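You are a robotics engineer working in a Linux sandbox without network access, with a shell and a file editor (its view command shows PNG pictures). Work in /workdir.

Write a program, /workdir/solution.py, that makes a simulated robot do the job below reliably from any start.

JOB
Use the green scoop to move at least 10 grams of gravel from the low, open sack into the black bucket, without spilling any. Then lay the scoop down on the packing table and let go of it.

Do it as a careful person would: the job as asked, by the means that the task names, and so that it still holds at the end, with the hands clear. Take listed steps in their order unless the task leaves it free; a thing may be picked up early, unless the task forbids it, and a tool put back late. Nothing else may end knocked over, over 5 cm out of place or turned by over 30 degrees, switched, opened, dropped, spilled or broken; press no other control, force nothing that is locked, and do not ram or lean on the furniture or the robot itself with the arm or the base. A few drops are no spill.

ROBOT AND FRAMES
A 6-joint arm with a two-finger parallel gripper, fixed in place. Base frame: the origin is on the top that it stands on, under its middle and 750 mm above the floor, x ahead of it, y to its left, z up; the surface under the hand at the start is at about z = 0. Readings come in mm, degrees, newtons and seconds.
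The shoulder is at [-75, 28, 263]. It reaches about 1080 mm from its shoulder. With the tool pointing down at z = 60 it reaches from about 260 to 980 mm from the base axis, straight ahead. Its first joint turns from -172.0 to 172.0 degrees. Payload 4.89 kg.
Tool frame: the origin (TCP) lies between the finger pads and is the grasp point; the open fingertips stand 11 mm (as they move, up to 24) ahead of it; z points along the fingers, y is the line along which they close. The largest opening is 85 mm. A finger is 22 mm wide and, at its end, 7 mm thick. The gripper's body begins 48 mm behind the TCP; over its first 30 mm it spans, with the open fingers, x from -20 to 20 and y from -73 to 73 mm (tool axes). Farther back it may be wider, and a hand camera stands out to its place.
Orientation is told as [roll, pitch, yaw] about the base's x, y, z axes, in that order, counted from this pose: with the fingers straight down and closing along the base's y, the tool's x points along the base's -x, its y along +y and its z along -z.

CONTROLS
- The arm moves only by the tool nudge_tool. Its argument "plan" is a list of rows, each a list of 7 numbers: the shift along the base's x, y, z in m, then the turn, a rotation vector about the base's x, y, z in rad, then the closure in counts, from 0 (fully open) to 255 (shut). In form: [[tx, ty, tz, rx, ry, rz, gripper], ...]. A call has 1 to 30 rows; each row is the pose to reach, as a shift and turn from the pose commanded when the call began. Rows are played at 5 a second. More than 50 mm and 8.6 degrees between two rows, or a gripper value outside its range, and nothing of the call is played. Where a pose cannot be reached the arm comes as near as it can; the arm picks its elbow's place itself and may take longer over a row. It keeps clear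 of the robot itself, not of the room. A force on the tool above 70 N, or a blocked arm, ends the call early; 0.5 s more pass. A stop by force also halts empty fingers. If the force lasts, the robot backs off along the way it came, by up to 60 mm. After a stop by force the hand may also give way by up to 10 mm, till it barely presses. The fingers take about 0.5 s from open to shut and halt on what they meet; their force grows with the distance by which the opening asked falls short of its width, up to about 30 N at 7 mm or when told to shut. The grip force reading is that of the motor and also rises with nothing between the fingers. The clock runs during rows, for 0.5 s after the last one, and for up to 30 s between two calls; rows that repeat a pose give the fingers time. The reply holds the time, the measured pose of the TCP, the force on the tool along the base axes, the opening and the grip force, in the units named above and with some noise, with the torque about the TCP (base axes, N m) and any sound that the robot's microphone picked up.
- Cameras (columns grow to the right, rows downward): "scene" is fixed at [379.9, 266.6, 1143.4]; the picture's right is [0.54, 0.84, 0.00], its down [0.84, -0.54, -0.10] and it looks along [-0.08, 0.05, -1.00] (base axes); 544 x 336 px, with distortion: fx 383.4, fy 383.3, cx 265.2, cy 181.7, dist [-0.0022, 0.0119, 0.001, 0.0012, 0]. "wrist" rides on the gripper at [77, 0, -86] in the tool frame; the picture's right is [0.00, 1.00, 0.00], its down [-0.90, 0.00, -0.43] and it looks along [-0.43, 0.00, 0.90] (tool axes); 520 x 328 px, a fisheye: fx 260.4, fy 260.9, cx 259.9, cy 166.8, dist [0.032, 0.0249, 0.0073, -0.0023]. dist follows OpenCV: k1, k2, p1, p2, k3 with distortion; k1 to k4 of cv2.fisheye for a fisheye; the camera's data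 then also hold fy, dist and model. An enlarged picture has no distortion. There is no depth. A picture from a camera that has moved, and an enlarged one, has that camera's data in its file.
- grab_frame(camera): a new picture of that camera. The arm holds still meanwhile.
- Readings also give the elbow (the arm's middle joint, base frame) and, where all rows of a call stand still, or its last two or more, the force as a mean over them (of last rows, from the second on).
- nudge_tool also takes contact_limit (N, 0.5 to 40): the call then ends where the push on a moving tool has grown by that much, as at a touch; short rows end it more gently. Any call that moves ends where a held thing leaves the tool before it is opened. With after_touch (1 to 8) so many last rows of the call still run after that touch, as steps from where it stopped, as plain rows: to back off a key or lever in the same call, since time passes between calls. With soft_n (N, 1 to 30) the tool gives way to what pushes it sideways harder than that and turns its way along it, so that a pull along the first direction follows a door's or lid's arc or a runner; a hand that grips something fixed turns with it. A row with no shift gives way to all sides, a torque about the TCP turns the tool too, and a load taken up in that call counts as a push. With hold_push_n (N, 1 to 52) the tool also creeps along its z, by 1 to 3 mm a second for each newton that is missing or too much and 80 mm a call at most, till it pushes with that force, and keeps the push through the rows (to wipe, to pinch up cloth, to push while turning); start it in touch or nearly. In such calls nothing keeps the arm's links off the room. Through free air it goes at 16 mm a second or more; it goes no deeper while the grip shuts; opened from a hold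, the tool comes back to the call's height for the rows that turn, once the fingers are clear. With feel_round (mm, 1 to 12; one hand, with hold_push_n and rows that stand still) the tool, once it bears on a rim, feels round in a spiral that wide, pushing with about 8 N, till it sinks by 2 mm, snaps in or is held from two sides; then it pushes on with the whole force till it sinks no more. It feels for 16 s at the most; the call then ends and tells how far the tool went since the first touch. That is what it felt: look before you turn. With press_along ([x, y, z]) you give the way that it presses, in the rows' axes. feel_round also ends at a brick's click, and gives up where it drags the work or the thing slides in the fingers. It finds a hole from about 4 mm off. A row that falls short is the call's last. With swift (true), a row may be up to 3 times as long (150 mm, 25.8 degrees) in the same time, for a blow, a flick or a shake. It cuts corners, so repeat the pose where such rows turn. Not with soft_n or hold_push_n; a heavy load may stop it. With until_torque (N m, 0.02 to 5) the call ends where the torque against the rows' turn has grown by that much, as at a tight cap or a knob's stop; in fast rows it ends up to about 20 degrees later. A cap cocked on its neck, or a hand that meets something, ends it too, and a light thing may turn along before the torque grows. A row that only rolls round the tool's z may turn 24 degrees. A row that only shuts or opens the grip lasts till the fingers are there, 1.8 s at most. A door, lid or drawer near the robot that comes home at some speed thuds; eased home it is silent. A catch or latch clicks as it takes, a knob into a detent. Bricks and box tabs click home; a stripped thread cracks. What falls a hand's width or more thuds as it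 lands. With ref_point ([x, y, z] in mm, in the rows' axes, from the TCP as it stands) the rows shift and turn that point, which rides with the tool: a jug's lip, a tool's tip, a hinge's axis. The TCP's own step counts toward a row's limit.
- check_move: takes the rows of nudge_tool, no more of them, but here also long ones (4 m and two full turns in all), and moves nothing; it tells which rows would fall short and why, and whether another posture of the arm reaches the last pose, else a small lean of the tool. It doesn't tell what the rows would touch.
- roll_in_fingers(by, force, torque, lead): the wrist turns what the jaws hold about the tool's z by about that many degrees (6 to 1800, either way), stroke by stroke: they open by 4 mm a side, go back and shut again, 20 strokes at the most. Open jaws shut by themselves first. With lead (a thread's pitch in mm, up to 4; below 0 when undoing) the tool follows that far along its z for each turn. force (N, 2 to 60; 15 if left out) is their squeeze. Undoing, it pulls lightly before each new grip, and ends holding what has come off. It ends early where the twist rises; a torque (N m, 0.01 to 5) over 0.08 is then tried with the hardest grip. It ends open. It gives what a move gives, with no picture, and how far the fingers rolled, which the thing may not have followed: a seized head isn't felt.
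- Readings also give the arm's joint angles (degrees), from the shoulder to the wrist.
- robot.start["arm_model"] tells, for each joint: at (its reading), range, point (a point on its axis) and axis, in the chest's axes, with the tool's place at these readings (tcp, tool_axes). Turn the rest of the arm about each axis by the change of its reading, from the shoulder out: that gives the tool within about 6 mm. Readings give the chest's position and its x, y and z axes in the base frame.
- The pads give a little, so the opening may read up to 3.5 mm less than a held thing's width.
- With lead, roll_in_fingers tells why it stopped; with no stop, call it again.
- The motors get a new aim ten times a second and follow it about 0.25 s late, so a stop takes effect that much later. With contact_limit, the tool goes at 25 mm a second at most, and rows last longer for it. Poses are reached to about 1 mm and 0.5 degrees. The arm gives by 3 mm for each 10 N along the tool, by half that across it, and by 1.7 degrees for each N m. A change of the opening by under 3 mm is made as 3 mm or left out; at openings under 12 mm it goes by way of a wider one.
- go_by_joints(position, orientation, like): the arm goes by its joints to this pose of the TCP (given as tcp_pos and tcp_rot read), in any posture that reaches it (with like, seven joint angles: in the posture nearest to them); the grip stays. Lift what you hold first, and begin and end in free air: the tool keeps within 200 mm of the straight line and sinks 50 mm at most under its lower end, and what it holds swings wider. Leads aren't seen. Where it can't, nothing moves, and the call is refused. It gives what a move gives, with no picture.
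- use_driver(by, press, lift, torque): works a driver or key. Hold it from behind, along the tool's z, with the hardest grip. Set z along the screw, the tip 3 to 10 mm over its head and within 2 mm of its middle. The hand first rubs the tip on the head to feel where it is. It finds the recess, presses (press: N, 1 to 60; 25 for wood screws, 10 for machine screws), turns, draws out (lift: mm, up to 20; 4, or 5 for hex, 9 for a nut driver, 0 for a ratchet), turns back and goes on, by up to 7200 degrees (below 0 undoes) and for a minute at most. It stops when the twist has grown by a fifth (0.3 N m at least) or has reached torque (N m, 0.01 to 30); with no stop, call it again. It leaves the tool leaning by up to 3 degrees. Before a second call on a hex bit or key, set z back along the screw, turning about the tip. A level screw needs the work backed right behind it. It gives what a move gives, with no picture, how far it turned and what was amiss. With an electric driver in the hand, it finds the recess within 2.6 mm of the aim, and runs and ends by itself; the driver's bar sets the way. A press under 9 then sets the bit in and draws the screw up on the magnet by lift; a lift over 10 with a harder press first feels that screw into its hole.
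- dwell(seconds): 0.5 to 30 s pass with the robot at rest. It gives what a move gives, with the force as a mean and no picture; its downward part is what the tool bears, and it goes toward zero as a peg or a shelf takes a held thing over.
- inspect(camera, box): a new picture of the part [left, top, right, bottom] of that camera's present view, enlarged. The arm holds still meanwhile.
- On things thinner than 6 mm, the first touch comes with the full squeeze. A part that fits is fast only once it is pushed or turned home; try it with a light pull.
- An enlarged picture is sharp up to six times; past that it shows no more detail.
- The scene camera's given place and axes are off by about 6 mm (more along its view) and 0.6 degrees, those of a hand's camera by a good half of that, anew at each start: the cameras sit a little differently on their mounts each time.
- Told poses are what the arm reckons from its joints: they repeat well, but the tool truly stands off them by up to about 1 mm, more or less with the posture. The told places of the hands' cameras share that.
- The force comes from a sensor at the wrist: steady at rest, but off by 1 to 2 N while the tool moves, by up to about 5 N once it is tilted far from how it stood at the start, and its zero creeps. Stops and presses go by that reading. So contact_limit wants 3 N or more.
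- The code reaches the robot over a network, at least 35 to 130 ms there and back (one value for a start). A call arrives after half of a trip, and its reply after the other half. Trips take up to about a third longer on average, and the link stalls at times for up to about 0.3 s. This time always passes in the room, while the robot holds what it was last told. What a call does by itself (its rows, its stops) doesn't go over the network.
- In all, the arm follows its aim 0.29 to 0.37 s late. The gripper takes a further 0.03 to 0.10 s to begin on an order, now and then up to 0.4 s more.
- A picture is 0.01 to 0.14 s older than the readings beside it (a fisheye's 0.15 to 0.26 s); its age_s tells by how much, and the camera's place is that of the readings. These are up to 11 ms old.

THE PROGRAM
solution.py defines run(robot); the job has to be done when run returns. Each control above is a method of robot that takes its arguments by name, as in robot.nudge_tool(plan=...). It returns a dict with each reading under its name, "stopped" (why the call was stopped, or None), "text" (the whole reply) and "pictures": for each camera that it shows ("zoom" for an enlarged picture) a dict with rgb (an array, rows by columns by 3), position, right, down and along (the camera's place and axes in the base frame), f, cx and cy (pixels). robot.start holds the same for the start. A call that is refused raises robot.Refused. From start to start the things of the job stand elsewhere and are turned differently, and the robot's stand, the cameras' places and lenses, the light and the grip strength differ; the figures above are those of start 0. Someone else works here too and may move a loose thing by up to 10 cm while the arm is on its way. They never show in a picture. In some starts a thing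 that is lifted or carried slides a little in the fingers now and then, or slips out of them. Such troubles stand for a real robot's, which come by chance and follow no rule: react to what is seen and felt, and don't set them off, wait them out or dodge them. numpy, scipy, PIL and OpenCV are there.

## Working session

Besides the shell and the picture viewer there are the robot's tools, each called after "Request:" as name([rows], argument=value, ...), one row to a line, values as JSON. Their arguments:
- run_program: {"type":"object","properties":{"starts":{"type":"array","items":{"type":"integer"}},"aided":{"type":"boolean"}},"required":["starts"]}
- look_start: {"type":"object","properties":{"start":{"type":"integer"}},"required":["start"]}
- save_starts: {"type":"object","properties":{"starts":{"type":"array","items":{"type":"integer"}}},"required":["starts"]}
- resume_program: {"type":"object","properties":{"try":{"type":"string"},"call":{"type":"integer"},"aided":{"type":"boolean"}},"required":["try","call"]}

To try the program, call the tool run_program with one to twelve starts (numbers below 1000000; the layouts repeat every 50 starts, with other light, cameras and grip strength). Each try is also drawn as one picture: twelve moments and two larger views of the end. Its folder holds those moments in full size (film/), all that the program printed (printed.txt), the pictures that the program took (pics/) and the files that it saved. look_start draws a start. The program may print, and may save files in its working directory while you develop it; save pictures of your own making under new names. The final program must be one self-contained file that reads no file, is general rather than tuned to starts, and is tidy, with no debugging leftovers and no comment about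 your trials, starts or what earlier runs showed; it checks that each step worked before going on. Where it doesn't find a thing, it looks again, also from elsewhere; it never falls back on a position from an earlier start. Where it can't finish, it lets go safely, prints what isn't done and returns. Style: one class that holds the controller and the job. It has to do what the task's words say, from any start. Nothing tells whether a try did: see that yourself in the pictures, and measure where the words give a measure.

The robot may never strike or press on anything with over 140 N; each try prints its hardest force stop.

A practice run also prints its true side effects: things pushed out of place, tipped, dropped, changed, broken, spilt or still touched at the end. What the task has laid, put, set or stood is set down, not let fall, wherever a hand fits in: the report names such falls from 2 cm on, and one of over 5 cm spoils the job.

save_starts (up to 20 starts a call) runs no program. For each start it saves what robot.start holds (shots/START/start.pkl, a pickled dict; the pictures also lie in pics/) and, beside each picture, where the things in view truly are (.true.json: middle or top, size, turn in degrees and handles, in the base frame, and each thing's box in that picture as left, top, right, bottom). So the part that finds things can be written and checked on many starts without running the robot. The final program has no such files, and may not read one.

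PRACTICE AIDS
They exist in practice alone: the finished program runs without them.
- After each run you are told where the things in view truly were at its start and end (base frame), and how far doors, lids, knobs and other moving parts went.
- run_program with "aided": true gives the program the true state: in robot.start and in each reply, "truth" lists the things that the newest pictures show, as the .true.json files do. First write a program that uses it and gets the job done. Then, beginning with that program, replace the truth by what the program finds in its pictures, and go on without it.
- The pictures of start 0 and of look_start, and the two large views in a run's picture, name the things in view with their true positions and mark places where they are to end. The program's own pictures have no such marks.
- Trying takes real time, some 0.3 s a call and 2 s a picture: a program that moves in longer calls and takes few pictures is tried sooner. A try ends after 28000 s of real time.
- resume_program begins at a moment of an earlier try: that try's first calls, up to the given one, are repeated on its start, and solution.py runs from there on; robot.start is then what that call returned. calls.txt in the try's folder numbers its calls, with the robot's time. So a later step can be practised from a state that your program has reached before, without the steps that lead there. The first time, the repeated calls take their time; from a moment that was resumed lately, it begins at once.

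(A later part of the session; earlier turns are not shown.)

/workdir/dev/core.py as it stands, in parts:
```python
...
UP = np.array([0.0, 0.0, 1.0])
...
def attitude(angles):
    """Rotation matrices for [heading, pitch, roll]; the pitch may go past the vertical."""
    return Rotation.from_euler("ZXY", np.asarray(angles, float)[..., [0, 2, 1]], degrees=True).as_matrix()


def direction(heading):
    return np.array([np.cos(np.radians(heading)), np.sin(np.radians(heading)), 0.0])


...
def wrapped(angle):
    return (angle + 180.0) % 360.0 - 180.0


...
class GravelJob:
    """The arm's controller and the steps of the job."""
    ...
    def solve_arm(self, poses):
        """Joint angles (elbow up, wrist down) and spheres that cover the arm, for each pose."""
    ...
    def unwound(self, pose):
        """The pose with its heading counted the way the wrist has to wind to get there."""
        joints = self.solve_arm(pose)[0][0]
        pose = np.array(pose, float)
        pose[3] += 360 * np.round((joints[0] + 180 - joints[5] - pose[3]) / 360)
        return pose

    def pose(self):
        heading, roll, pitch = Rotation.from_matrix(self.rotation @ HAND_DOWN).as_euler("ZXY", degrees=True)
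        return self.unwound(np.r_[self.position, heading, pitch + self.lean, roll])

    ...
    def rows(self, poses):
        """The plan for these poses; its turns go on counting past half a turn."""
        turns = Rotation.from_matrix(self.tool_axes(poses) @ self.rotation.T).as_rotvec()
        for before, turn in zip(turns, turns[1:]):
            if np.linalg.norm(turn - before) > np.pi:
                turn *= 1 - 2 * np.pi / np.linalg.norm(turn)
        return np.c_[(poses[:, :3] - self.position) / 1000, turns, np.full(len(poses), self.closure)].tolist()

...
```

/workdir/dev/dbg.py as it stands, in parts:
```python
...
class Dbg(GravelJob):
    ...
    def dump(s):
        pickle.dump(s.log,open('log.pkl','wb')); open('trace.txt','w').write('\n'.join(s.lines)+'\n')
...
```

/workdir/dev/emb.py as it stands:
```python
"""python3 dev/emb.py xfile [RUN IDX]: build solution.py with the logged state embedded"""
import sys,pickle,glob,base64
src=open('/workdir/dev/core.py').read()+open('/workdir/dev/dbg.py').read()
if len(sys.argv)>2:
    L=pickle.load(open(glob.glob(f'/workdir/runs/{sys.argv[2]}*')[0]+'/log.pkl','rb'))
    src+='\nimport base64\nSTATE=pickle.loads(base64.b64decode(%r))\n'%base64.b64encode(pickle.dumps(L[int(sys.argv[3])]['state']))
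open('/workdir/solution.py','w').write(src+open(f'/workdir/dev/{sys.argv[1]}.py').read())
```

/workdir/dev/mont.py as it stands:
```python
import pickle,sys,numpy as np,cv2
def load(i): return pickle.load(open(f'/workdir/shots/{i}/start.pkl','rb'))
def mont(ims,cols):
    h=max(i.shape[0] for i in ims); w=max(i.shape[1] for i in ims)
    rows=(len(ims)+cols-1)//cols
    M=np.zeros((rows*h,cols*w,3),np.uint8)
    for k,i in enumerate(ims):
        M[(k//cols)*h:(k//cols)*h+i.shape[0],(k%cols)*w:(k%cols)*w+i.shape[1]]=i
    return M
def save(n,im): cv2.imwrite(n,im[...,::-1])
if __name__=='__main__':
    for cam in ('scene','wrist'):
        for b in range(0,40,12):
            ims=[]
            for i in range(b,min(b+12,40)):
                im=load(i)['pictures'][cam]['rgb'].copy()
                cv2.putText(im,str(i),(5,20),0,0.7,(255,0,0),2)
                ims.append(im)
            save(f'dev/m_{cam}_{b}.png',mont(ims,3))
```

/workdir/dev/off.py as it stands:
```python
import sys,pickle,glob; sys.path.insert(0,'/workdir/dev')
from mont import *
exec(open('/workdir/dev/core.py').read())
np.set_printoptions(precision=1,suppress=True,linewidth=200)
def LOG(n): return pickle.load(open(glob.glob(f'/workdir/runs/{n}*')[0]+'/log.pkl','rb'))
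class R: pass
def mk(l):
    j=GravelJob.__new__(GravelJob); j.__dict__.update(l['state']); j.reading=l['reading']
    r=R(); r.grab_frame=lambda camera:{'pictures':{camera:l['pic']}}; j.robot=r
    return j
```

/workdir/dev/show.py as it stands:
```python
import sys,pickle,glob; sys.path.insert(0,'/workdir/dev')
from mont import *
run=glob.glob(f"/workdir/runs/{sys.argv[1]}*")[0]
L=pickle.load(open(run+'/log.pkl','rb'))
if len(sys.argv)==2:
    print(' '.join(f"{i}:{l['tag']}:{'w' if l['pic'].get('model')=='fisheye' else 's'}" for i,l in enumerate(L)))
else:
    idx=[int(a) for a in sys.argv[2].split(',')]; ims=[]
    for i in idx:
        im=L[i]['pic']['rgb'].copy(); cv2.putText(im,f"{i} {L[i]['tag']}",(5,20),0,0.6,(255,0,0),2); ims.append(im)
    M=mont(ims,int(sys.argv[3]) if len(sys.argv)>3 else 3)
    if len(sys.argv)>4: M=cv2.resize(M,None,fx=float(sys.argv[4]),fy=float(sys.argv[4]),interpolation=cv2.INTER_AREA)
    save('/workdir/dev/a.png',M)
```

```bash
cd /workdir; cat > dev/x6.py <<'E'
import re
def run(robot):
    j=GravelJob(robot); rng=np.random.default_rng(int(abs(robot.start['tcp_pos'][0]*10))); out=[]
    for k in range(420):
        az=rng.uniform(-10,125); z=rng.choice([34,100,170,240,310,380,450]); pitch=rng.choice([0,0,0,-10,-25,-55,-40,20,50,70])
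        h=az+rng.choice([rng.uniform(20,340),rng.uniform(-60,60),rng.uniform(-60,60)])
        line=np.array([np.r_[(j.base+r*direction(az))[:2],z,h,pitch,0] for r in np.linspace(560,220,23)])
        J=j.solve_arm(line)[0]
        ok=(np.abs(J[:,5])<172)&(J[:,4]>12)&(J[:,4]<168)&(np.abs(J[:,5]-J[0,5])<120)
        n=int(np.argmin(ok)) if not ok.all() else len(ok)
        if n<8: continue
        line=line[:n]
        a=j.pose(); b=j.unwound(line[0]); b[2]=380
        if abs(a[3]-b[3])>240: continue
        way=np.linspace(a,b,7)[1:]
        d=way[:,:2]-j.base[:2]; r=np.linalg.norm(d,axis=1,keepdims=True); way[:,:2]=j.base[:2]+d/r*np.maximum(r,540)
        t=robot.check_move(plan=j.rows(np.vstack([way,line])))['text']
        out.append((line,j.solve_arm(line)[0],t))
    pickle.dump((j.base,out,robot.start['arm_model']),open('probe.pkl','wb'))
E
python3 dev/emb.py x6
```

```text
(no output)
```

Request:
run_program(starts=[7,37])

```text
start 7: the program ran to its end; ended at 26 s after 334 calls; force stops 0; side effects: none; picture: runs/019_start7/film.png
truly, at the start (base frame, mm): plastic scoop middle [194.0, 576.0, 21.0], turned -3.0 degrees; open gravel sack middle [566.0, 463.0, 68.0], turned -90.0 degrees; bucket middle [266.0, 363.0, 105.0], turned 161.0 degrees; packing table top top [294.0, -18.0, 0.0], turned -90.0 degrees; bucket handle middle [301.0, 463.0, 184.0], turned to 93.0 degrees (shut 93.0, open -93.0)
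truly, at the end (base frame, mm): plastic scoop middle [194.0, 576.0, 21.0], turned -3.0 degrees; open gravel sack middle [566.0, 463.0, 68.0], turned -90.0 degrees; bucket middle [266.0, 363.0, 105.0], turned 161.0 degrees; packing table top top [294.0, -18.0, 0.0], turned -90.0 degrees; bucket handle middle [301.0, 463.0, 184.0], turned to 93.0 degrees (shut 93.0, open -93.0)
truly, parts that move: bucket handle turns from 93 (shut) to -93 (open) degrees: 93 at the start, 93 to 93 on the way, 93 at the end

start 37: the program ran to its end; ended at 19 s after 341 calls; force stops 0; side effects: none; picture: runs/019_start37/film.png
truly, at the start (base frame, mm): plastic scoop middle [314.0, 224.0, 21.0], turned -111.0 degrees; open gravel sack middle [728.0, -72.0, 68.0], turned -135.0 degrees; bucket middle [441.0, 28.0, 105.0], turned 130.0 degrees; packing table top top [196.0, -220.0, 0.0], turned -135.0 degrees; bucket handle middle [521.0, 96.0, 184.0], turned to 93.0 degrees (shut 93.0, open -93.0)
truly, at the end (base frame, mm): plastic scoop middle [314.0, 224.0, 21.0], turned -111.0 degrees; open gravel sack middle [728.0, -72.0, 68.0], turned -135.0 degrees; bucket middle [441.0, 28.0, 105.0], turned 130.0 degrees; packing table top top [196.0, -220.0, 0.0], turned -135.0 degrees; bucket handle middle [521.0, 96.0, 184.0], turned to 93.0 degrees (shut 93.0, open -93.0)
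truly, parts that move: bucket handle turns from 93 (shut) to -93 (open) degrees: 93 at the start, 93 to 93 on the way, 93 at the end
```

```bash
cd /workdir/dev; cat > t14.py <<'E'
from off import *
import re,collections
img=np.full((900,1300,3),255,np.uint8)
D=[]
for n,s in enumerate((7,37)):
    base,out,model=pickle.load(open(f'../runs/019_start{s}/probe.pkl','rb'))
    C=collections.Counter()
    for line,J,t in out:
        m=re.search(r'\(row (\d+): ([^;]*);',t)
        if not m: C['ok']+=1; k=len(line); why='ok'
        else: k=int(m.group(1))-7; why=m.group(2); C[why,k>0]+=1
        if k<=0: continue
        D.append((s,line,J,k,why))
        a=J[k-1]; P=lambda j:(int(100+(j[0]+50)*6),int(700-(j[1]+45)*9))
        if why=='ok': cv2.circle(img,P(a),2,(0,160,0),-1)
        else:
            b=J[k]; col=(255,0,0) if b[2]<150 else (0,0,255)
            cv2.line(img,P(a),P(b),col,1); cv2.circle(img,P(b),3 if n==0 else 5,col,-1 if n==0 else 1)
    print(s,base,C)
for a in range(-40,140,20): cv2.line(img,(100+(a+50)*6,0),(100+(a+50)*6,900),(220,220,220)); cv2.putText(img,str(a),(100+(a+50)*6,890),0,.5,(0,0,0))
for b in range(-60,40,10): cv2.line(img,(0,700-(b+45)*9),(1300,700-(b+45)*9),(220,220,220)); cv2.putText(img,str(b),(5,700-(b+45)*9),0,.5,(0,0,0))
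save('a.png',img); pickle.dump(D,open('probeD.pkl','wb'))
print(model)
E
python3 t14.py
```

```text
7 [ 60.1  -0.1 263.1] Counter({("the arm would meet the robot's body", True): 191, 'ok': 138, ("the arm can't take that pose from this posture", True): 4, ("the arm would meet the robot's body", False): 1})
37 [ 60.   -0.1 263. ] Counter({("the arm would meet the robot's body", True): 208, 'ok': 126, ('joint 4 at its end (1 is at the shoulder)', True): 3, ("the arm can't take that pose from this posture", True): 3, ("the arm would meet the robot's body", False): 1})
{'at': [29.27, -12.6, 0.0, 107.1, 94.54, 89.99, 29.32], 'range': [[-170.0, 170.0], [-95.0, 112.0], [0.0, 0.0], [2.0, 164.0], [-66.0, 273.0], [-170.0, 170.0], [-175.0, 175.0]], 'point': [[60.0, 0.0, 0.0], [-7.5, 120.4, 0.0], [-7.5, 120.4, 0.0], [-24.3, -39.2, 414.8], [316.6, 151.9, 384.0], [254.5, 262.7, 384.0], [341.8, 311.6, 284.1]], 'axis': [[0.0, 0.0, 1.0], [-0.489, 0.8723, 0.0], [0.0, 0.0, 0.0], [-0.489, 0.8723, 0.0], [0.489, -0.8723, 0.0], [-0.8723, -0.489, -0.0007], [0.0006, 0.0004, -1.0]], 'slides': [False, False, False, False, False, False, False], 'tcp': [341.9, 311.7, 142.1], 'tool_axes': [[-1.0, 0.0007, -0.0006], [0.0007, 1.0, 0.0004], [0.0006, 0.0004, -1.0]]}
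```

View /workdir/dev/a.png

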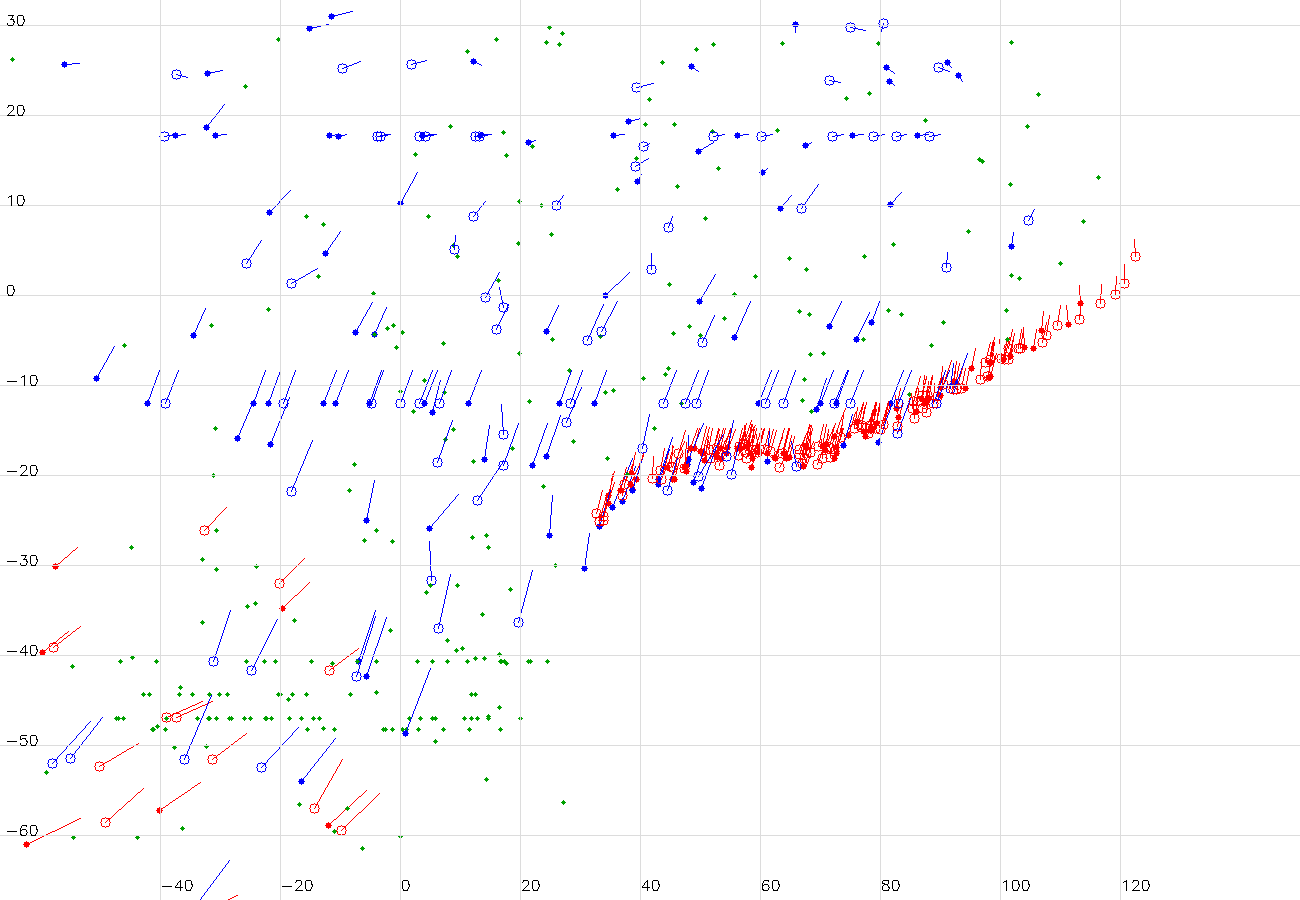

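```bash
cd /workdir/dev; cat > t15.py <<'E'
from off import *
D=pickle.load(open('probeD.pkl','rb'))
j=mk(LOG('018_start15')[10]); j.lean=0
lim=lambda a: np.interp(a,[22,33,40,50,72,120],[-45,-22,-18,-15.5,-15,4.5])
rows=[]
for s,line,J,k,why in D:
    if why=='ok' or J[k,1]<lim(J[k,0])+0.5: continue
    rows.append((J[k,2],J[k-1,2],line[k,2],line[k,4],wrapped(line[k,3]-J[k,0]),J[k,0],J[k,1],J[k,3],J[k,4],why[:12]))
rows.sort()
for r in rows[:45]: print(np.array(r[:-1]),r[-1])
print(len(rows),np.percentile([r[1] for r in rows],[30,50,90,100]))
print('ok max bend',np.sort([J[:k,2].max() for s,line,J,k,why in D])[-10:])
E
python3 t15.py
```

```text
[130.8 129.   34.   70.  123.2  96.3  71.9 259.  141.9] the arm woul
[ 134.4  132.4   34.    70.  -138.3   27.4   76.2  -85.5   51.3] joint 4 at i
[135.7 135.  310.  -55.  146.7 -57.3 -30.2  55.5  63.2] the arm woul
[138.4 138.  310.   50.  -43.  -59.6 -39.8  57.5  58.5] the arm woul
[139.5 139.2 310.  -55.  139.  -57.8 -39.1  53.2  57.5] the arm woul
[140.8 140.6 310.  -55.  133.  -11.7 -41.7  54.8  53.2] the arm woul
[ 143.   140.9  100.    70.  -148.5   19.1   66.7  -83.4   60.6] joint 4 at i
[143.1 140.8  34.  -55.   50.1  49.5  62.7 248.3  51.1] the arm woul
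[ 143.2  141.   100.    70.  -144.5  -40.    66.6  -84.3   57. ] joint 4 at i
[143.4 141.4  34.   50.  155.   59.9  59.9 250.5 108.9] the arm woul
[ 145.1  143.    34.    50.  -156.7   43.1   61.4  254.1   72.4] the arm woul
[145.8 145.  240.  -55.  136.5 -32.5 -26.2  73.6  55.6] the arm woul
[147.3 145.1  34.  -55.   47.2  24.6  67.7 259.2  53. ] the arm woul
[148.4 147.8 240.  -55.  134.3 -20.1 -32.1  71.3  54.1] the arm woul
[148.9 146.9 170.   70.  116.7  80.7  47.2 247.1 147.1] the arm woul
[149.4 149.  240.  -55.  133.5 -19.6 -34.9  70.   53.6] the arm woul
[150.1 148.8 170.   50.  -24.4 -77.4 -16.1  86.7  71.5] the arm woul
[150.5 148.2  34.  -40.   28.8  51.6  52.7 239.5  71.9] the arm woul
[152.8 150.4 100.  -55.   39.6  52.7  53.4 253.9  58.5] the arm woul
[153.  150.9 100.  -55.  -26.5  38.7  55.2 260.1 111.5] the arm woul
[153.2 150.6  34.  -55.   78.4   9.6  60.8 230.   36.6] the arm woul
[ 154.6  151.9  170.    70.  -123.7  -22.1   53.8  265.1   38.5] the arm woul
[ 154.7  151.9  170.    70.  -121.    42.7   53.2  262.6   36.4] the arm woul
[155.2 153.2  34.  -40.  -22.7  13.   58.8 251.7 104.4] the arm woul
[155.2 153.2  34.  -40.  -22.5  21.4  58.8 251.8 104.3] the arm woul
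[155.2 153.2  34.  -40.  -48.5   9.6  53.9 238.2 118.8] the arm woul
[155.3 153.4 100.  -55.  -57.1 108.   51.6 244.7 133.5] the arm woul
[155.4 152.8  34.  -55.   86.2   8.5  57.  217.8  35.2] the arm woul
[155.5 153.  100.  -55.   45.9 -12.8  55.3 255.7  54. ] the arm woul
[155.6 153.8  34.   50.   99.5  75.   54.7 221.4 139.1] the arm woul
[155.9 153.4  34.  -40.   53.3 -19.2  53.4 235.8  59. ] the arm woul
[156.  154.   34.  -40.  -55.3   0.9  52.9 234.5 121.9] the arm woul
[156.1 153.9 100.   50.  165.4  30.1  51.6 256.7 101.1] the arm woul
[ 156.9  155.6  170.     0.  -175.9   -6.9  -40.7  116.2   90. ] the arm woul
[ 156.9  155.6  170.     0.  -165.8  -31.1  -40.7  116.2   90. ] the arm woul
[157.1 156.3 170.  -25.  120.5 -24.7 -41.7 102.   68.6] the arm woul
[158.1 155.6  34.  -40.   66.2 -30.8  51.3 228.1  54. ] the arm woul
[158.8 158.1 170.  -55.  132.9   4.9 -25.9  88.7  53.1] the arm woul
[159.3 157.2  34.  -40.  -93.9  70.6  37.5 193.6 129.9] the arm woul
[159.4 156.9  34.  -40.   79.8  50.2  45.8 213.7  50.8] the arm woul
[159.5 157.9 170.  -10.   -9.3  19.7 -36.4 133.   91.6] the arm woul
[159.5 158.1 100.  -55.  154.6 -18.1   1.2 108.5  69.4] the arm woul
[159.6 159.  170.  -55.  121.7  12.8 -22.8  99.9  45.8] the arm woul
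[159.7 158.4 310.  -55.  -53.    5.3 -31.8 168.6 130.9] the arm woul
[159.7 157.2  34.   20.   99.5  91.2  25.8 188.9 109.7] the arm woul
186 [158.  158.6 159.6 159.9]
ok max bend [159.6 159.6 159.6 159.6 159.6 159.6 159.7 159.8 159.8 159.9]
```

```bash
cd /workdir; python3 dev/show.py 018_start4 | cut -c400-1000; grep -n "" runs/018_start4/calls.txt | sed -n '/16[0-9]\.[0-9]/p;/17[0-5]\.[0-9]/p' | cut -c1-200 | head -20; python3 dev/show.py 018_start4 38,39,40,41,46,47 3 0.8; grep -e 'track 39' -A3 runs/018_start4/trace.txt | cut -c1-200; grep -e 'track 47' -A22 runs/018_start4/trace.txt | grep -v ^check | cut -c1-200 | tail -16
```

```text
:dig:w 29:dig:w 30:fill_scoop:w 31:hover_over_bucket:w 32:hover_over_bucket:w 33:pour:w 34:pour:w 35:check_bucket:w 36:check_bucket:s 37:lay_down:w 38:lay_down:w 39:lay_down:w 40:take_scoop:s 41:take_scoop:w 42:take_scoop:s 43:take_scoop:w 44:take_scoop:w 45:take_scoop:w 46:take_scoop:w 47:take_scoop:w 48:lay_down:w 49:lay_down:w 50:lay_down:s 51:lay_down:w 52:lay_down:w 53:lay_down:w 54:lay_down:w
119:119 161.8 s nudge_tool
120:120 161.9 s grab_frame
121:121 167.6 s nudge_tool
122:122 171.2 s nudge_tool
123:123 174.6 s nudge_tool
124:124 174.7 s grab_frame
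125:125 175.0 s check_move
track 39 lay_down [-56.8   0.   26.8] 51.1 q 0.89 slid 1.4 lip [ 96.6 584.9  67. ] pitch 51.1 c [103.8 521.4 177.3] ([105.0, 515.0, 183.0], 97.0, 49)
  play lay_down 167.6 [110.5, 457.8, 142.1] [0.1, 0.1, -83.5] [0.3, -0.6, 2.1] [0.14, 0.03, 0.01] 34.8 32.9 clr 55
Traceback (most recent call last):
  File "solution.py", line 1180, in g
DONE take_scoop 202.7 () None load 0.0 delivered 73.5 lean 66.0 scoop [121.6 455.8 102.1] 
track 48 lay_down [-108.5    0.    57.2] 66.0 q 0.99 slid 0.1 lip [105.9 467.9  72.4] pitch 66.0 c [113.5 435.3 195.4] ([115.0, 431.0, 205.0], 103.0, 64)
  play lay_down 207.2 [172.0, 613.1, 507.1] [-0.1, 10.0, -103.0] [0.4, 0.1, -0.1] [-0.06, 0.06, -0.02] 30.7 35.9 clr 309
bucket 49 False 0.08 [265. 294. 208.]
bucket 50 True 0.51 [265. 294. 208.]
  play lay_down 210.4 [172.0, 613.0, 292.2] [-0.1, 10.0, -103.0] [0.4, 0.1, 0.2] [-0.06, 0.05, 0.01] 30.7 35.4 clr 195
track 51 lay_down [-108.5    0.    57.2] 66.0 q 0.87 slid 0.3 lip [191.1 696.4  67. ] pitch 56.0 c [179.  643.4 182.3] ([179.0, 637.0, 190.0], 76.0, 54)
  play lay_down 215.5 [166.7, 590.6, 218.2] [-0.1, 10.0, -103.0] [0.5, 0.5, -0.2] [-0.09, 0.08, 0.0] 30.7 35.6 clr 151
  play lay_down 220.5 [149.9, 516.2, 173.2] [0.0, 10.1, -103.0] [-0.1, 0.1, 0.9] [-0.02, -0.04, -0.01] 30.7 35.8 clr 71
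  play lay_down 225.4 [137.0, 460.7, 104.9] [0.0, 10.1, -103.0] [0.3, 0.4, 0.4] [-0.02, 0.02, 0.01] 30.7 35.5 clr 23
track 52 lay_down [-88.5   0.   63.7] 23.5 q 0.88 slid 158.4 lip [180.5 650.   -5.2] pitch 13.5 c [154.1 535.   43.1] ([155.0, 529.0, 46.0], 76.0, 12)
  play lay_down 230.2 [137.8, 463.0, 63.9] [-0.1, 10.1, -103.0] [0.4, 0.3, 0.5] [-0.01, 0.02, 0.01] 30.7 35.6 clr 27
track 53 lay_down [-83.2   0.   62.5] 11.4 q 0.8 slid 46.3 lip [184.  665.3  -1.9] pitch 1.4 c [155.9 543.   20.7] ([157.0, 537.0, 21.0], 76.0, 1)
  play lay_down 232.2 [137.8, 463.0, 63.9] [-0.1, 10.0, -103.0] [0.3, 0.2, 0.2] [-0.05, 0.02, 0.0] 61.9 0.1 clr 27
  play lay_down 235.5 [137.7, 462.6, 338.7] [-0.1, 10.1, -103.0] [0.2, 0.4, 0.0] [-0.06, 0.02, -0.02] 61.9 0.1 clr 125
DONE lay_down 235.5 () None load 0.0 delivered 73.5 lean 0.0 scoop [153.7 540.   75.7] 
```

View /workdir/dev/a.png

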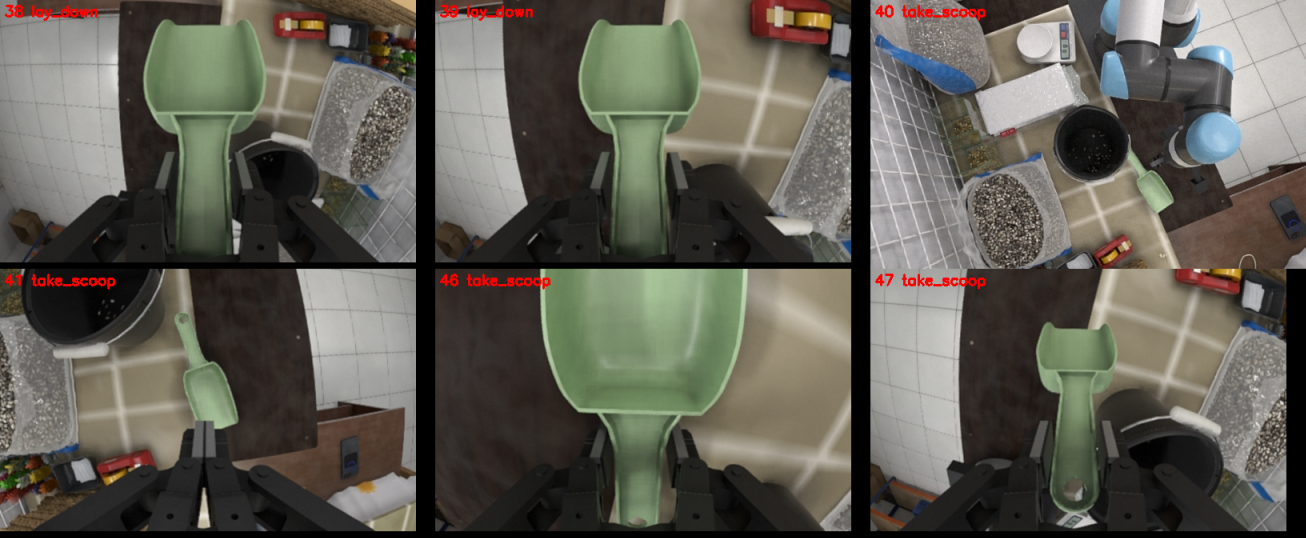

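```bash
cd /workdir/dev; ls ../shots/3 ../shots/3/pics; cat > lay.py <<'E'
from off import *
import json
def layout(s):
    T={}
    for f in glob.glob(f'/workdir/shots/{s}/pics/*.true.json'):
        d=json.load(open(f)); d=d if isinstance(d,list) else d.get('things',d)
        for t in d: T[t['name']]=t
    return T
if __name__=='__main__':
    print(layout(3)['plastic scoop'])
    for s in range(40):
        T=layout(s); k=T['open gravel sack']; back=k['yaw']+90; R=attitude([back,0,0])
        loc=lambda n:((np.array(T[n]['centre'])-k['centre'])@R)[:2].round().astype(int)
        print(s,'back',back,'base',((np.array([60,0,0])-k['centre'])@R)[:2].round().astype(int),'scoop',loc('plastic scoop'),int(wrapped(T['plastic scoop']['yaw']-back)),'bucket',loc('bucket'))
E
python3 lay.py
```

```text
../shots/3:
pics
start.pkl

../shots/3/pics:
000_scene.json
000_scene.png
000_scene.true.json
000_wrist.json
000_wrist.png
000_wrist.true.json
{'name': 'plastic scoop', 'centre': [59.0, 570.0, 21.0], 'size': [253.0, 82.0, 43.0], 'yaw': -91.0, 'tilt': 0, 'foot_top_z': [-1.0, 44.0], 'handles': [[60.0, 631.0, 37.0]], 'box': [326, 182, 378, 288]}
0 back 0.0 base [-506 -464] scoop [-450  105] -4 bucket [-360 -111]
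1 back 0.0 base [-506 -464] scoop [-422  103] 75 bucket [-266 -154]
2 back 0.0 base [-506 -513] scoop [-506   32] 127 bucket [-266 -153]
3 back 0.0 base [-506 -464] scoop [-507  106] -91 bucket [-266 -154]
4 back 0.0 base [-506 -413] scoop [-539   30] 68 bucket [-299 -122]
5 back 0.0 base [-506 -463] scoop [-507  101] 51 bucket [-266 -153]
6 back 0.0 base [-506 -413] scoop [-447  148] -73 bucket [-266 -153]
7 back 0.0 base [-506 -463] scoop [-372  113] -3 bucket [-300 -100]
8 back 0.0 base [-506 -463] scoop [-545  -25] 12 bucket [-266 -153]
9 back 0.0 base [-506 -463] scoop [-425   59] -14 bucket [-266 -153]
10 back 0.0 base [-506 -463] scoop [-486   49] 172 bucket [-266 -153]
11 back 0.0 base [-506 -414] scoop [-513   28] -127 bucket [-266 -154]
12 back 0.0 base [-506 -463] scoop [-353   78] -12 bucket [-266 -153]
13 back 0.0 base [-506 -414] scoop [-466  147] -120 bucket [-266 -154]
14 back 0.0 base [-506 -463] scoop [-525   81] 31 bucket [-266 -153]
15 back 0.0 base [-506 -463] scoop [-506  -38] 53 bucket [-266 -153]
16 back 0.0 base [-506 -463] scoop [-524  -91] 93 bucket [-266 -153]
17 back 0.0 base [-506 -464] scoop [-434  103] 104 bucket [-266 -154]
18 back 0.0 base [-506 -464] scoop [-446  -89] 82 bucket [-266 -154]
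19 back 0.0 base [-506 -463] scoop [-479 -103] 111 bucket [-266 -153]
20 back 0.0 base [-506 -414] scoop [-535    0] 13 bucket [-266 -154]
21 back 0.0 base [-506 -464] scoop [-440  129] -125 bucket [-266 -154]
22 back 0.0 base [-506 -463] scoop [-397  133] 100 bucket [-266 -153]
23 back 0.0 base [-506 -513] scoop [-389   52] 175 bucket [-305 -140]
24 back 0.0 base [-506 -413] scoop [-496  119] 43 bucket [-266 -153]
25 back 0.0 base [-506 -513] scoop [-525   68] 9 bucket [-266 -153]
26 back 0.0 base [-506 -513] scoop [-507 -120] 83 bucket [-322 -130]
27 back 0.0 base [-506 -513] scoop [-527  -59] 60 bucket [-292 -130]
28 back 0.0 base [-506 -463] scoop [-471  134] -57 bucket [-301 -131]
29 back 0.0 base [-506 -463] scoop [-483   19] 90 bucket [-308 -137]
30 back 0.0 base [-506 -413] scoop [-456   66] -167 bucket [-266 -153]
31 back 0.0 base [-506 -513] scoop [-497  -23] -109 bucket [-266 -153]
32 back 0.0 base [-506 -414] scoop [-372   96] 176 bucket [-266 -154]
33 back 0.0 base [-506 -463] scoop [-499  149] -52 bucket [-266 -153]
34 back 0.0 base [-506 -413] scoop [-500   32] 57 bucket [-266 -153]
35 back 0.0 base [-506 -513] scoop [-466   79] 75 bucket [-266 -153]
36 back 0.0 base [-506 -513] scoop [-321  108] -173 bucket [-266 -153]
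37 back -45.0 base [-523 -421] scoop [-502  -83] -66 bucket [-274 -132]
38 back 0.0 base [-506 -463] scoop [-458 -113] 100 bucket [-266 -153]
39 back 0.0 base [-506 -513] scoop [-520  -97] 34 bucket [-266 -153]
```

```bash
cd /workdir/dev; cat > t16.py <<'E'
from off import *
D=pickle.load(open('probeD.pkl','rb'))
j=mk(LOG('018_start15')[10]); j.lean=0
lim=lambda a: np.interp(a,[22,33,40,50,72,120],[-45,-22,-18,-15.5,-15,4.5])
def seg(P,a,b):
    d=b-a; t=np.clip(((P-a[:,None])*d[:,None]).sum(-1)/(d*d).sum(-1)[:,None],0,1)
    return np.linalg.norm(P-a[:,None]-t[...,None]*d[:,None],axis=-1)
def feats(line):
    J,C,R=j.solve_arm(line); s=np.radians(J[:,0]); f=np.c_[np.cos(s),np.sin(s),0*s]; side=np.cross(UP,f); l=np.radians(J[:,1])
    sh=j.base+138*side; el=sh+425*(np.sin(l)[:,None]*f+np.cos(l)[:,None]*UP)
    n=21
    up=(seg(C[:,:n],sh,el)-R[:n]); col=(seg(C[:,:n],0*sh+j.base*[1,1,0],0*sh+j.base)-R[:n])
    return J,up.min(1),up.argmin(1),col.min(1),col.argmin(1)
ok=[];bad=[]
for s,line,J,k,why in D:
    J,u,ui,c,ci=feats(line)
    ok+= [(u[i],c[i],ui[i],ci[i]) for i in range(k)]
    if why.endswith('woul') or why.endswith('body'):
        if J[k,1]>lim(J[k,0])+0.5 and J[k,2]<159.3: bad.append((u[k],ui[k],c[k],ci[k],u[k-1],c[k-1],J[k,2],J[k,3],J[k,4],line[k,2],line[k,4]))
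ok=np.array(ok)
print('ok upper',np.sort(ok[:,0])[:30]); print('ok col',np.sort(ok[:,1])[:30])
for b in sorted(bad,key=lambda b:min(b[0],b[2])): print(np.array(b))
E
python3 t16.py
```

```text
ok upper [54.  54.8 54.8 55.8 55.8 56.  56.1 56.4 56.5 56.6 56.6 56.6 56.6 56.6 56.6 56.6 56.6 56.6 56.6 56.6 56.6 56.6 56.6 56.6 56.6 56.6 56.7 56.7 56.7 56.7]
ok col [ 96.   98.1  99.4  99.8 100.  100.2 100.6 100.8 101.5 101.5 101.5 101.6 101.6 101.6 101.6 101.6 101.6 101.6 101.6 101.6 101.6 101.6 101.6 101.6 101.6 101.6 101.6 101.6 101.7 101.7]
[ 63.    5.  171.1  19.   83.4 174.2 149.4  70.   53.6 240.  -55. ]
[ 67.9   5.  178.   19.   88.2 181.8 148.4  71.3  54.1 240.  -55. ]
[ 68.5  11.  104.1  19.   86.1 120.9 156.1 256.7 101.1 100.   50. ]
[ 70.4  12.  119.8  19.   86.8 129.2 156.9 116.2  90.  170.    0. ]
[ 74.5  11.  109.4  19.   90.5 129.8 154.6 265.1  38.5 170.   70. ]
[ 74.5  12.  119.8  19.   86.8 129.2 156.9 116.2  90.  170.    0. ]
[ 76.4   5.  106.9  19.   83.7 111.6 158.8  88.6  53.1 170.  -55. ]
[ 78.9  11.  110.   19.   94.6 130.5 154.7 262.6  36.3 170.   70. ]
[ 78.9  11.  116.9  19.   94.5 133.1 153.  260.1 111.5 100.  -55. ]
[ 79.1  11.  101.5  19.   96.1 120.8 155.5 255.7  54.  100.  -55. ]
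[ 79.5   5.  192.9   5.   96.7 207.2 139.5  53.2  57.5 310.  -55. ]
[ 80.    5.  118.7  19.   87.5 124.4 157.1 102.   68.6 170.  -25. ]
[ 80.2   4.  148.    4.   93.4 163.1 150.   86.6  71.5 170.   50. ]
[ 80.8   1.  186.2   5.   99.1 200.2 135.7  55.5  63.2 310.  -55. ]
[ 81.1  11.   97.5  19.   98.5 114.2 155.2 251.8 104.3  34.  -40. ]
[ 81.4  11.   97.6  19.   98.7 114.3 155.2 251.7 104.4  34.  -40. ]
[ 81.6   5.  194.6   5.  101.2 200.9 145.8  73.6  55.7 240.  -55. ]
[ 87.1  16.   92.2  19.  102.8 110.4 158.1 228.1  54.   34.  -40. ]
[ 88.1   5.  205.8   5.  106.2 220.3 140.7  54.8  53.2 310.  -55. ]
[ 88.3   2.  196.8   4.  106.9 211.  138.3  57.5  58.5 310.   50. ]
[ 92.6  11.  121.   19.  108.6 139.6 152.8 253.9  58.5 100.  -55. ]
[ 99.9  16.   99.4  19.  117.4 116.3 155.4 217.7  35.2  34.  -55. ]
[100.2  11.  108.5  19.  114.9 123.4 155.4 244.7 133.5 100.  -55. ]
[100.3  16.  102.   19.  111.1 116.  155.6 221.4 139.1  34.   50. ]
[105.2  16.  102.4  19.  116.2 118.  156.  234.5 121.9  34.  -40. ]
[107.2  16.  102.8  19.  121.8 121.  155.9 235.8  59.   34.  -40. ]
[121.6  16.  104.7  19.  138.3 122.8 153.2 230.   36.6  34.  -55. ]
[107.6  11.  105.7  19.  124.  121.5 155.2 238.2 118.8  34.  -40. ]
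[109.9  11.  121.   19.  123.4 139.8 147.4 259.2  53.   34.  -55. ]
[121.9  11.  151.2  19.  135.6 168.7 145.1 254.1  72.4  34.   50. ]
[123.6  11.  136.7  19.  139.2 154.3 150.5 239.5  71.9  34.  -40. ]
[129.2  11.  156.   19.  141.  170.6 148.9 247.1 147.1 170.   70. ]
[133.9  11.  165.5  19.  147.  181.6 143.4 250.5 108.9  34.   50. ]
[144.2  11.  159.9  19.  156.6 177.9 143.2 248.3  51.1  34.  -55. ]
[177.   11.  205.9  19.  185.4 220.7 130.8 259.  141.9  34.   70. ]
```

```bash
cd /workdir; python3 - <<'E'
import glob,re,numpy as np
for d in sorted(glob.glob('runs/01[3578]_*')):
    try: T=open(d+'/trace.txt').read()
    except: continue
    v=[(float(a),float(b),float(c),t) for t,a,b,c in re.findall(r'track \d+ (\w+) \[\s*(\S+)\s+\S+\s+(\S+?)\s*\] (\S+) q',T)]
    if not v: continue
    A=np.array([x[:3] for x in v]); print(d[5:],'first',A[0],'x',A[:,0].min(),A[:,0].max(),'z',A[:,1].min(),A[:,1].max(),'lean max',A[:,2].max())
E
```

```text
013_start0 first [-46.  34.  -0.] x -55.6 -46.0 z 21.6 36.7 lean max 72.6
013_start3 first [-46.  34.  25.] x -47.0 -43.2 z 29.1 37.3 lean max 53.4
015_start0 first [-48.2  36.8  26.2] x -57.2 -48.2 z 29.5 37.1 lean max 51.7
015_start1 first [-46.  34.  -0.] x -49.9 -42.0 z 28.0 39.3 lean max 44.5
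015_start2 first [-48.3  34.2  20.6] x -53.1 -47.3 z 29.3 40.5 lean max 52.0
015_start4 first [-46.  34.  -0.] x -69.9 -46.0 z 26.5 37.4 lean max 55.3
015_start5 first [-46.  34.  25.] x -46.9 -43.9 z 33.2 40.4 lean max 53.6
015_start6 first [-46.  34.  25.] x -46.1 -44.1 z 29.2 39.1 lean max 50.8
015_start8 first [-46.  34.  25.] x -88.7 -46.0 z 27.2 47.2 lean max 79.7
017_start10 first [-46.  34.  18.] x -46.0 -43.9 z 29.9 39.2 lean max 49.7
017_start11 first [-46.  34.  25.] x -47.6 -45.4 z 32.7 41.1 lean max 48.4
017_start12 first [-46.  34.  -0.] x -52.9 -46.0 z 25.3 36.3 lean max 46.6
017_start13 first [-46.2  37.9  22. ] x -46.9 -24.6 z 37.9 58.7 lean max 79.0
017_start14 first [-46.  34.  25.] x -46.0 -45.5 z 31.6 34.5 lean max 48.1
017_start4 first [-46.  34.  -0.] x -46.0 -45.0 z 34.0 36.2 lean max -0.0
017_start7 first [-46.  34.  -0.] x -51.9 -46.0 z 27.0 34.0 lean max 46.2
017_start9 first [-46.  34.  25.] x -47.1 -45.6 z 29.0 37.9 lean max 49.5
018_start15 first [-54.8  36.5  47.7] x -68.3 -54.8 z 28.7 36.5 lean max 58.6
018_start17 first [-46.  34.  -0.] x -46.3 -39.8 z 24.3 34.4 lean max 45.3
018_start20 first [-46.  34.  25.] x -46.0 -46.0 z 34.0 34.0 lean max 25.0
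018_start21 first [-46.  34.  25.] x -58.4 -46.0 z 27.3 43.0 lean max 56.5
018_start37 first [-46.  34.  25.] x -46.6 -45.1 z 31.8 40.4 lean max 49.9
018_start4 first [-47.5  34.2  15.4] x -108.5 -47.5 z 26.8 63.7 lean max 66.0
```

```bash
cd /workdir; for r in 015_start8 017_start13 015_start4; do echo == $r; grep ^track runs/$r/trace.txt | sed -E 's/ lip \[[^]]*\]//; s/ c \[[^]]*\]//; s/\(\[[^]]*\],//; s/^track //' | awk '{printf "%s\n",$0}' | cut -c1-110; done
```

```text
== 015_start8
12 take_scoop [-46.   0.  34.] 25.0 q 0.84 slid 1.5 pitch 0.0  12.0, 1)
13 fill_scoop [-57.5   0.   32.1] 38.9 q 0.92 slid 41.2 pitch 13.9  70.0, 13)
14 dig [-57.5   0.   32.1] 38.9 q 0.76 slid 1.1 pitch 42.0  70.0, 41)
15 dig [-55.8   0.   32.3] 52.6 q 0.93 slid 44.8 pitch 37.6  70.0, 39)
16 dig [-55.8   0.   32.3] 52.6 q 0.89 slid 0.4 pitch 34.0  70.0, 36)
17 dig [-55.8   0.   32.3] 52.6 q 0.95 slid 1.3 pitch 26.0  70.0, 27)
18 dig [-55.8   0.   32.3] 52.6 q 0.95 slid 1.6 pitch 18.0  70.0, 19)
19 fill_scoop [-55.8   0.   32.3] 52.6 q 0.96 slid 2.9 pitch 0.0  70.0, 1)
20 hover_over_bucket [-54.9   0.   33.3] 55.7 q 0.94 slid 11.1 pitch 3.1  106.0, 4)
21 hover_over_bucket [-55.6   0.   36. ] 59.2 q 0.93 slid 13.6 pitch 31.4  106.0, 34)
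22 pour [-62.3   0.   37.5] 62.7 q 0.84 slid 13.8 pitch 63.6  106.0, 65)
23 pour [-61.2   0.   35.1] 64.9 q 0.91 slid 5.3 pitch 2.2  106.0, 1)
24 pour [-61.2   0.   35.1] 64.9 q 0.85 slid 4.4 pitch 60.0  106.0, 59)
25 pour [-61.2   0.   35.1] 64.9 q 0.92 slid 1.7 pitch 0.0  106.0, 1)
26 pour [-61.    0.   37.5] 62.2 q 0.87 slid 6.5 pitch 57.3  106.0, 58)
27 pour [-84.8   0.   28.6] 76.6 q 0.93 slid 43.7 pitch 14.3  106.0, 12)
30 lay_down [-84.8   0.   28.6] 76.6 q 0.99 slid 0.9 pitch 51.6  139.0, 57)
31 lay_down [-88.7   0.   27.2] 79.7 q 0.95 slid 10.7 pitch 54.7  12.0, 51)
32 lay_down [-78.4   0.   46.8] 33.1 q 0.89 slid 149.1 pitch 8.1  12.0, 7)
33 lay_down [-76.9   0.   47.2] 25.5 q 0.98 slid 27.1 pitch 0.5  12.0, 2)
== 017_start13
17 take_scoop [-46.2   0.   37.9] 22.0 q 0.9 slid 5.5 pitch -3.0  -118.0, 1)
18 fill_scoop [-46.2   0.   37.9] 22.0 q 0.78 slid 0.9 pitch -0.0  78.0, 2)
19 dig [-41.7   0.   43.1] 17.3 q 0.72 slid 8.8 pitch 32.3  78.0, 39)
20 dig [-43.8   0.   41.5] 62.0 q 0.86 slid 130.0 pitch 37.3  77.0, 42)
21 dig [-42.8   0.   47.6] 68.2 q 0.8 slid 25.0 pitch 40.2  77.0, 46)
22 dig [-43.5   0.   51.4] 73.1 q 0.76 slid 18.5 pitch 30.9  77.0, 35)
23 dig [-43.5   0.   51.4] 73.1 q 0.68 slid 0.5 pitch 18.0  77.0, 21)
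24 fill_scoop [-46.9   0.   44.8] 79.0 q 0.63 slid 11.1 pitch 5.9  77.0, 3)
25 hover_over_bucket [-45.2   0.   47.7] 69.9 q 0.73 slid 25.0 pitch -9.1  95.0, 2)
26 hover_over_bucket [-40.4   0.   46.8] 67.2 q 0.73 slid 9.1 pitch 9.4  95.0, 18)
27 pour [-40.4   0.   46.8] 67.2 q 0.63 slid 1.1 pitch 60.0  95.0, 69)
28 pour [-42.4   0.   47.3] 69.2 q 0.69 slid 6.3 pitch 1.9  95.0, 9)
29 pour [-42.4   0.   47.3] 69.2 q 0.62 slid 4.4 pitch 60.0  95.0, 67)
30 pour [-42.4   0.   47.3] 69.2 q 0.73 slid 1.3 pitch 0.0  95.0, 7)
31 pour [-42.4   0.   47.3] 69.2 q 0.63 slid 3.5 pitch 60.0  95.0, 67)
32 pour [-42.4   0.   47.3] 69.2 q 0.72 slid 1.4 pitch 0.0  95.0, 7)
33 hover_over_bucket [-42.4   0.   47.3] 69.2 q 0.75 slid 3.2 pitch 0.0  95.0, 7)
34 hover_over_bucket [-42.4   0.   47.3] 69.2 q 0.7 slid 1.3 pitch 12.0  95.0, 19)
35 pour [-42.4   0.   47.3] 69.2 q 0.63 slid 4.1 pitch 60.0  95.0, 67)
36 pour [-42.4   0.   47.3] 69.2 q 0.74 slid 1.3 pitch 0.0  95.0, 7)
37 pour [-42.4   0.   47.3] 69.2 q 0.64 slid 2.3 pitch 60.0  96.0, 67)
38 pour [-42.4   0.   47.3] 69.2 q 0.71 slid 1.2 pitch 0.0  95.0, 7)
39 pour [-42.4   0.   47.3] 69.2 q 0.62 slid 3.3 pitch 60.0  96.0, 67)
40 pour [-42.4   0.   47.3] 69.2 q 0.7 slid 1.1 pitch 0.0  95.0, 7)
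41 hover_over_bucket [-42.4   0.   47.3] 69.2 q 0.7 slid 2.5 pitch 0.0  95.0, 7)
42 hover_over_bucket [-42.4   0.   47.3] 69.2 q 0.69 slid 1.6 pitch 12.0  95.0, 19)
43 pour [-42.4   0.   47.3] 69.2 q 0.64 slid 3.0 pitch 60.0  95.0, 67)
44 pour [-42.4   0.   47.3] 69.2 q 0.73 slid 1.5 pitch 0.0  95.0, 7)
45 pour [-42.4   0.   47.3] 69.2 q 0.64 slid 2.4 pitch 60.0  95.0, 67)
46 pour [-42.4   0.   47.3] 69.2 q 0.69 slid 1.1 pitch 0.0  95.0, 7)
47 pour [-42.4   0.   47.3] 69.2 q 0.64 slid 2.7 pitch 60.0  96.0, 67)
48 pour [-42.4   0.   47.3] 69.2 q 0.7 slid 1.6 pitch 0.0  95.0, 7)
49 hover_over_bucket [-42.4   0.   47.3] 69.2 q 0.7 slid 1.7 pitch 0.0  95.0, 7)
50 hover_over_bucket [-42.4   0.   47.3] 69.2 q 0.69 slid 0.9 pitch 12.0  95.0, 19)
51 pour [-42.4   0.   47.3] 69.2 q 0.65 slid 2.6 pitch 60.0  95.0, 67)
52 pour [-42.4   0.   47.3] 69.2 q 0.7 slid 1.6 pitch 0.0  95.0, 7)
53 pour [-42.4   0.   47.3] 69.2 q 0.64 slid 2.4 pitch 60.0  96.0, 67)
54 pour [-42.4   0.   47.3] 69.2 q 0.71 slid 2.7 pitch 0.0  95.0, 7)
55 pour [-42.4   0.   47.3] 69.2 q 0.62 slid 2.9 pitch 60.0  95.0, 67)
56 pour [-42.4   0.   47.3] 69.2 q 0.7 slid 1.5 pitch 0.0  95.0, 7)
57 lay_down [-42.4   0.   47.3] 69.2 q 0.7 slid 2.3 pitch 0.0  95.0, 7)
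59 lay_down [-42.4   0.   47.3] 69.2 q 0.63 slid 3.8 pitch 44.2  -118.0, 51)
60 lay_down [-29.2   0.   52.6] 30.8 q 0.79 slid 103.0 pitch 5.8  -118.0, 9)
61 lay_down [-24.6   0.   58.7] 15.4 q 0.94 slid 36.5 pitch -9.6  -118.0, 12)
62 lay_down [-24.6   0.   58.7] 15.4 q 0.94 slid 0.1 pitch -9.6  -118.0, 12)
== 015_start4
12 take_scoop [-46.   0.  34.] -0.0 q 0.95 slid 2.1 pitch 0.0  67.0, 1)
13 fill_scoop [-57.2   0.   37.4] 6.8 q 0.83 slid 25.5 pitch 6.8  66.0, 9)
14 dig [-57.2   0.   37.4] 6.8 q 0.42 slid 30.6 pitch 25.0  66.0, 28)
15 dig [-57.    0.   26.5] 46.3 q 0.83 slid 115.4 pitch 14.3  66.0, 14)
16 dig [-57.    0.   28.4] 42.8 q 0.83 slid 9.7 pitch 30.4  66.0, 31)
17 dig [-57.3   0.   27.3] 46.0 q 0.85 slid 9.3 pitch 29.2  66.0, 29)
18 dig [-57.3   0.   27.3] 46.0 q 0.86 slid 0.3 pitch 18.0  66.0, 18)
19 fill_scoop [-57.3   0.   27.3] 46.0 q 0.84 slid 1.9 pitch -0.0  66.0, 0)
20 hover_over_bucket [-57.3   0.   27.3] 46.0 q 0.83 slid 3.7 pitch 0.0  96.0, 1)
21 hover_over_bucket [-57.3   0.   27.3] 46.0 q 0.83 slid 2.7 pitch 28.0  96.0, 29)
23 hover_over_bucket [-64.9   0.   29.6] 49.8 q 0.83 slid 15.7 pitch 3.8  96.0, 5)
24 hover_over_bucket [-64.9   0.   29.6] 49.8 q 0.85 slid 2.0 pitch 28.0  96.0, 29)
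25 pour [-69.3   0.   31.2] 53.5 q 0.8 slid 14.4 pitch 63.7  96.0, 65)
26 pour [-69.3   0.   31.2] 53.5 q 0.8 slid 4.5 pitch -0.0  96.0, 2)
29 lay_down [-69.9   0.   30.7] 55.3 q 0.85 slid 5.6 pitch 30.3  114.0, 45)
30 lay_down [-69.9   0.   30.7] 55.3 q 0.84 slid 0.2 pitch 30.3  114.0, 45)
31 lay_down [-69.9   0.   30.7] 55.3 q 0.85 slid 0.4 pitch 30.3  114.0, 45)
32 lay_down [-69.9   0.   30.7] 55.3 q 0.85 slid 0.2 pitch 30.3  114.0, 45)
33 lay_down [-69.9   0.   30.7] 55.3 q 0.85 slid 0.1 pitch 30.3  114.0, 45)
34  [-69.9   0.   30.7] 55.3 q 0.84 slid 0.2 pitch 30.3  114.0, 45)
```

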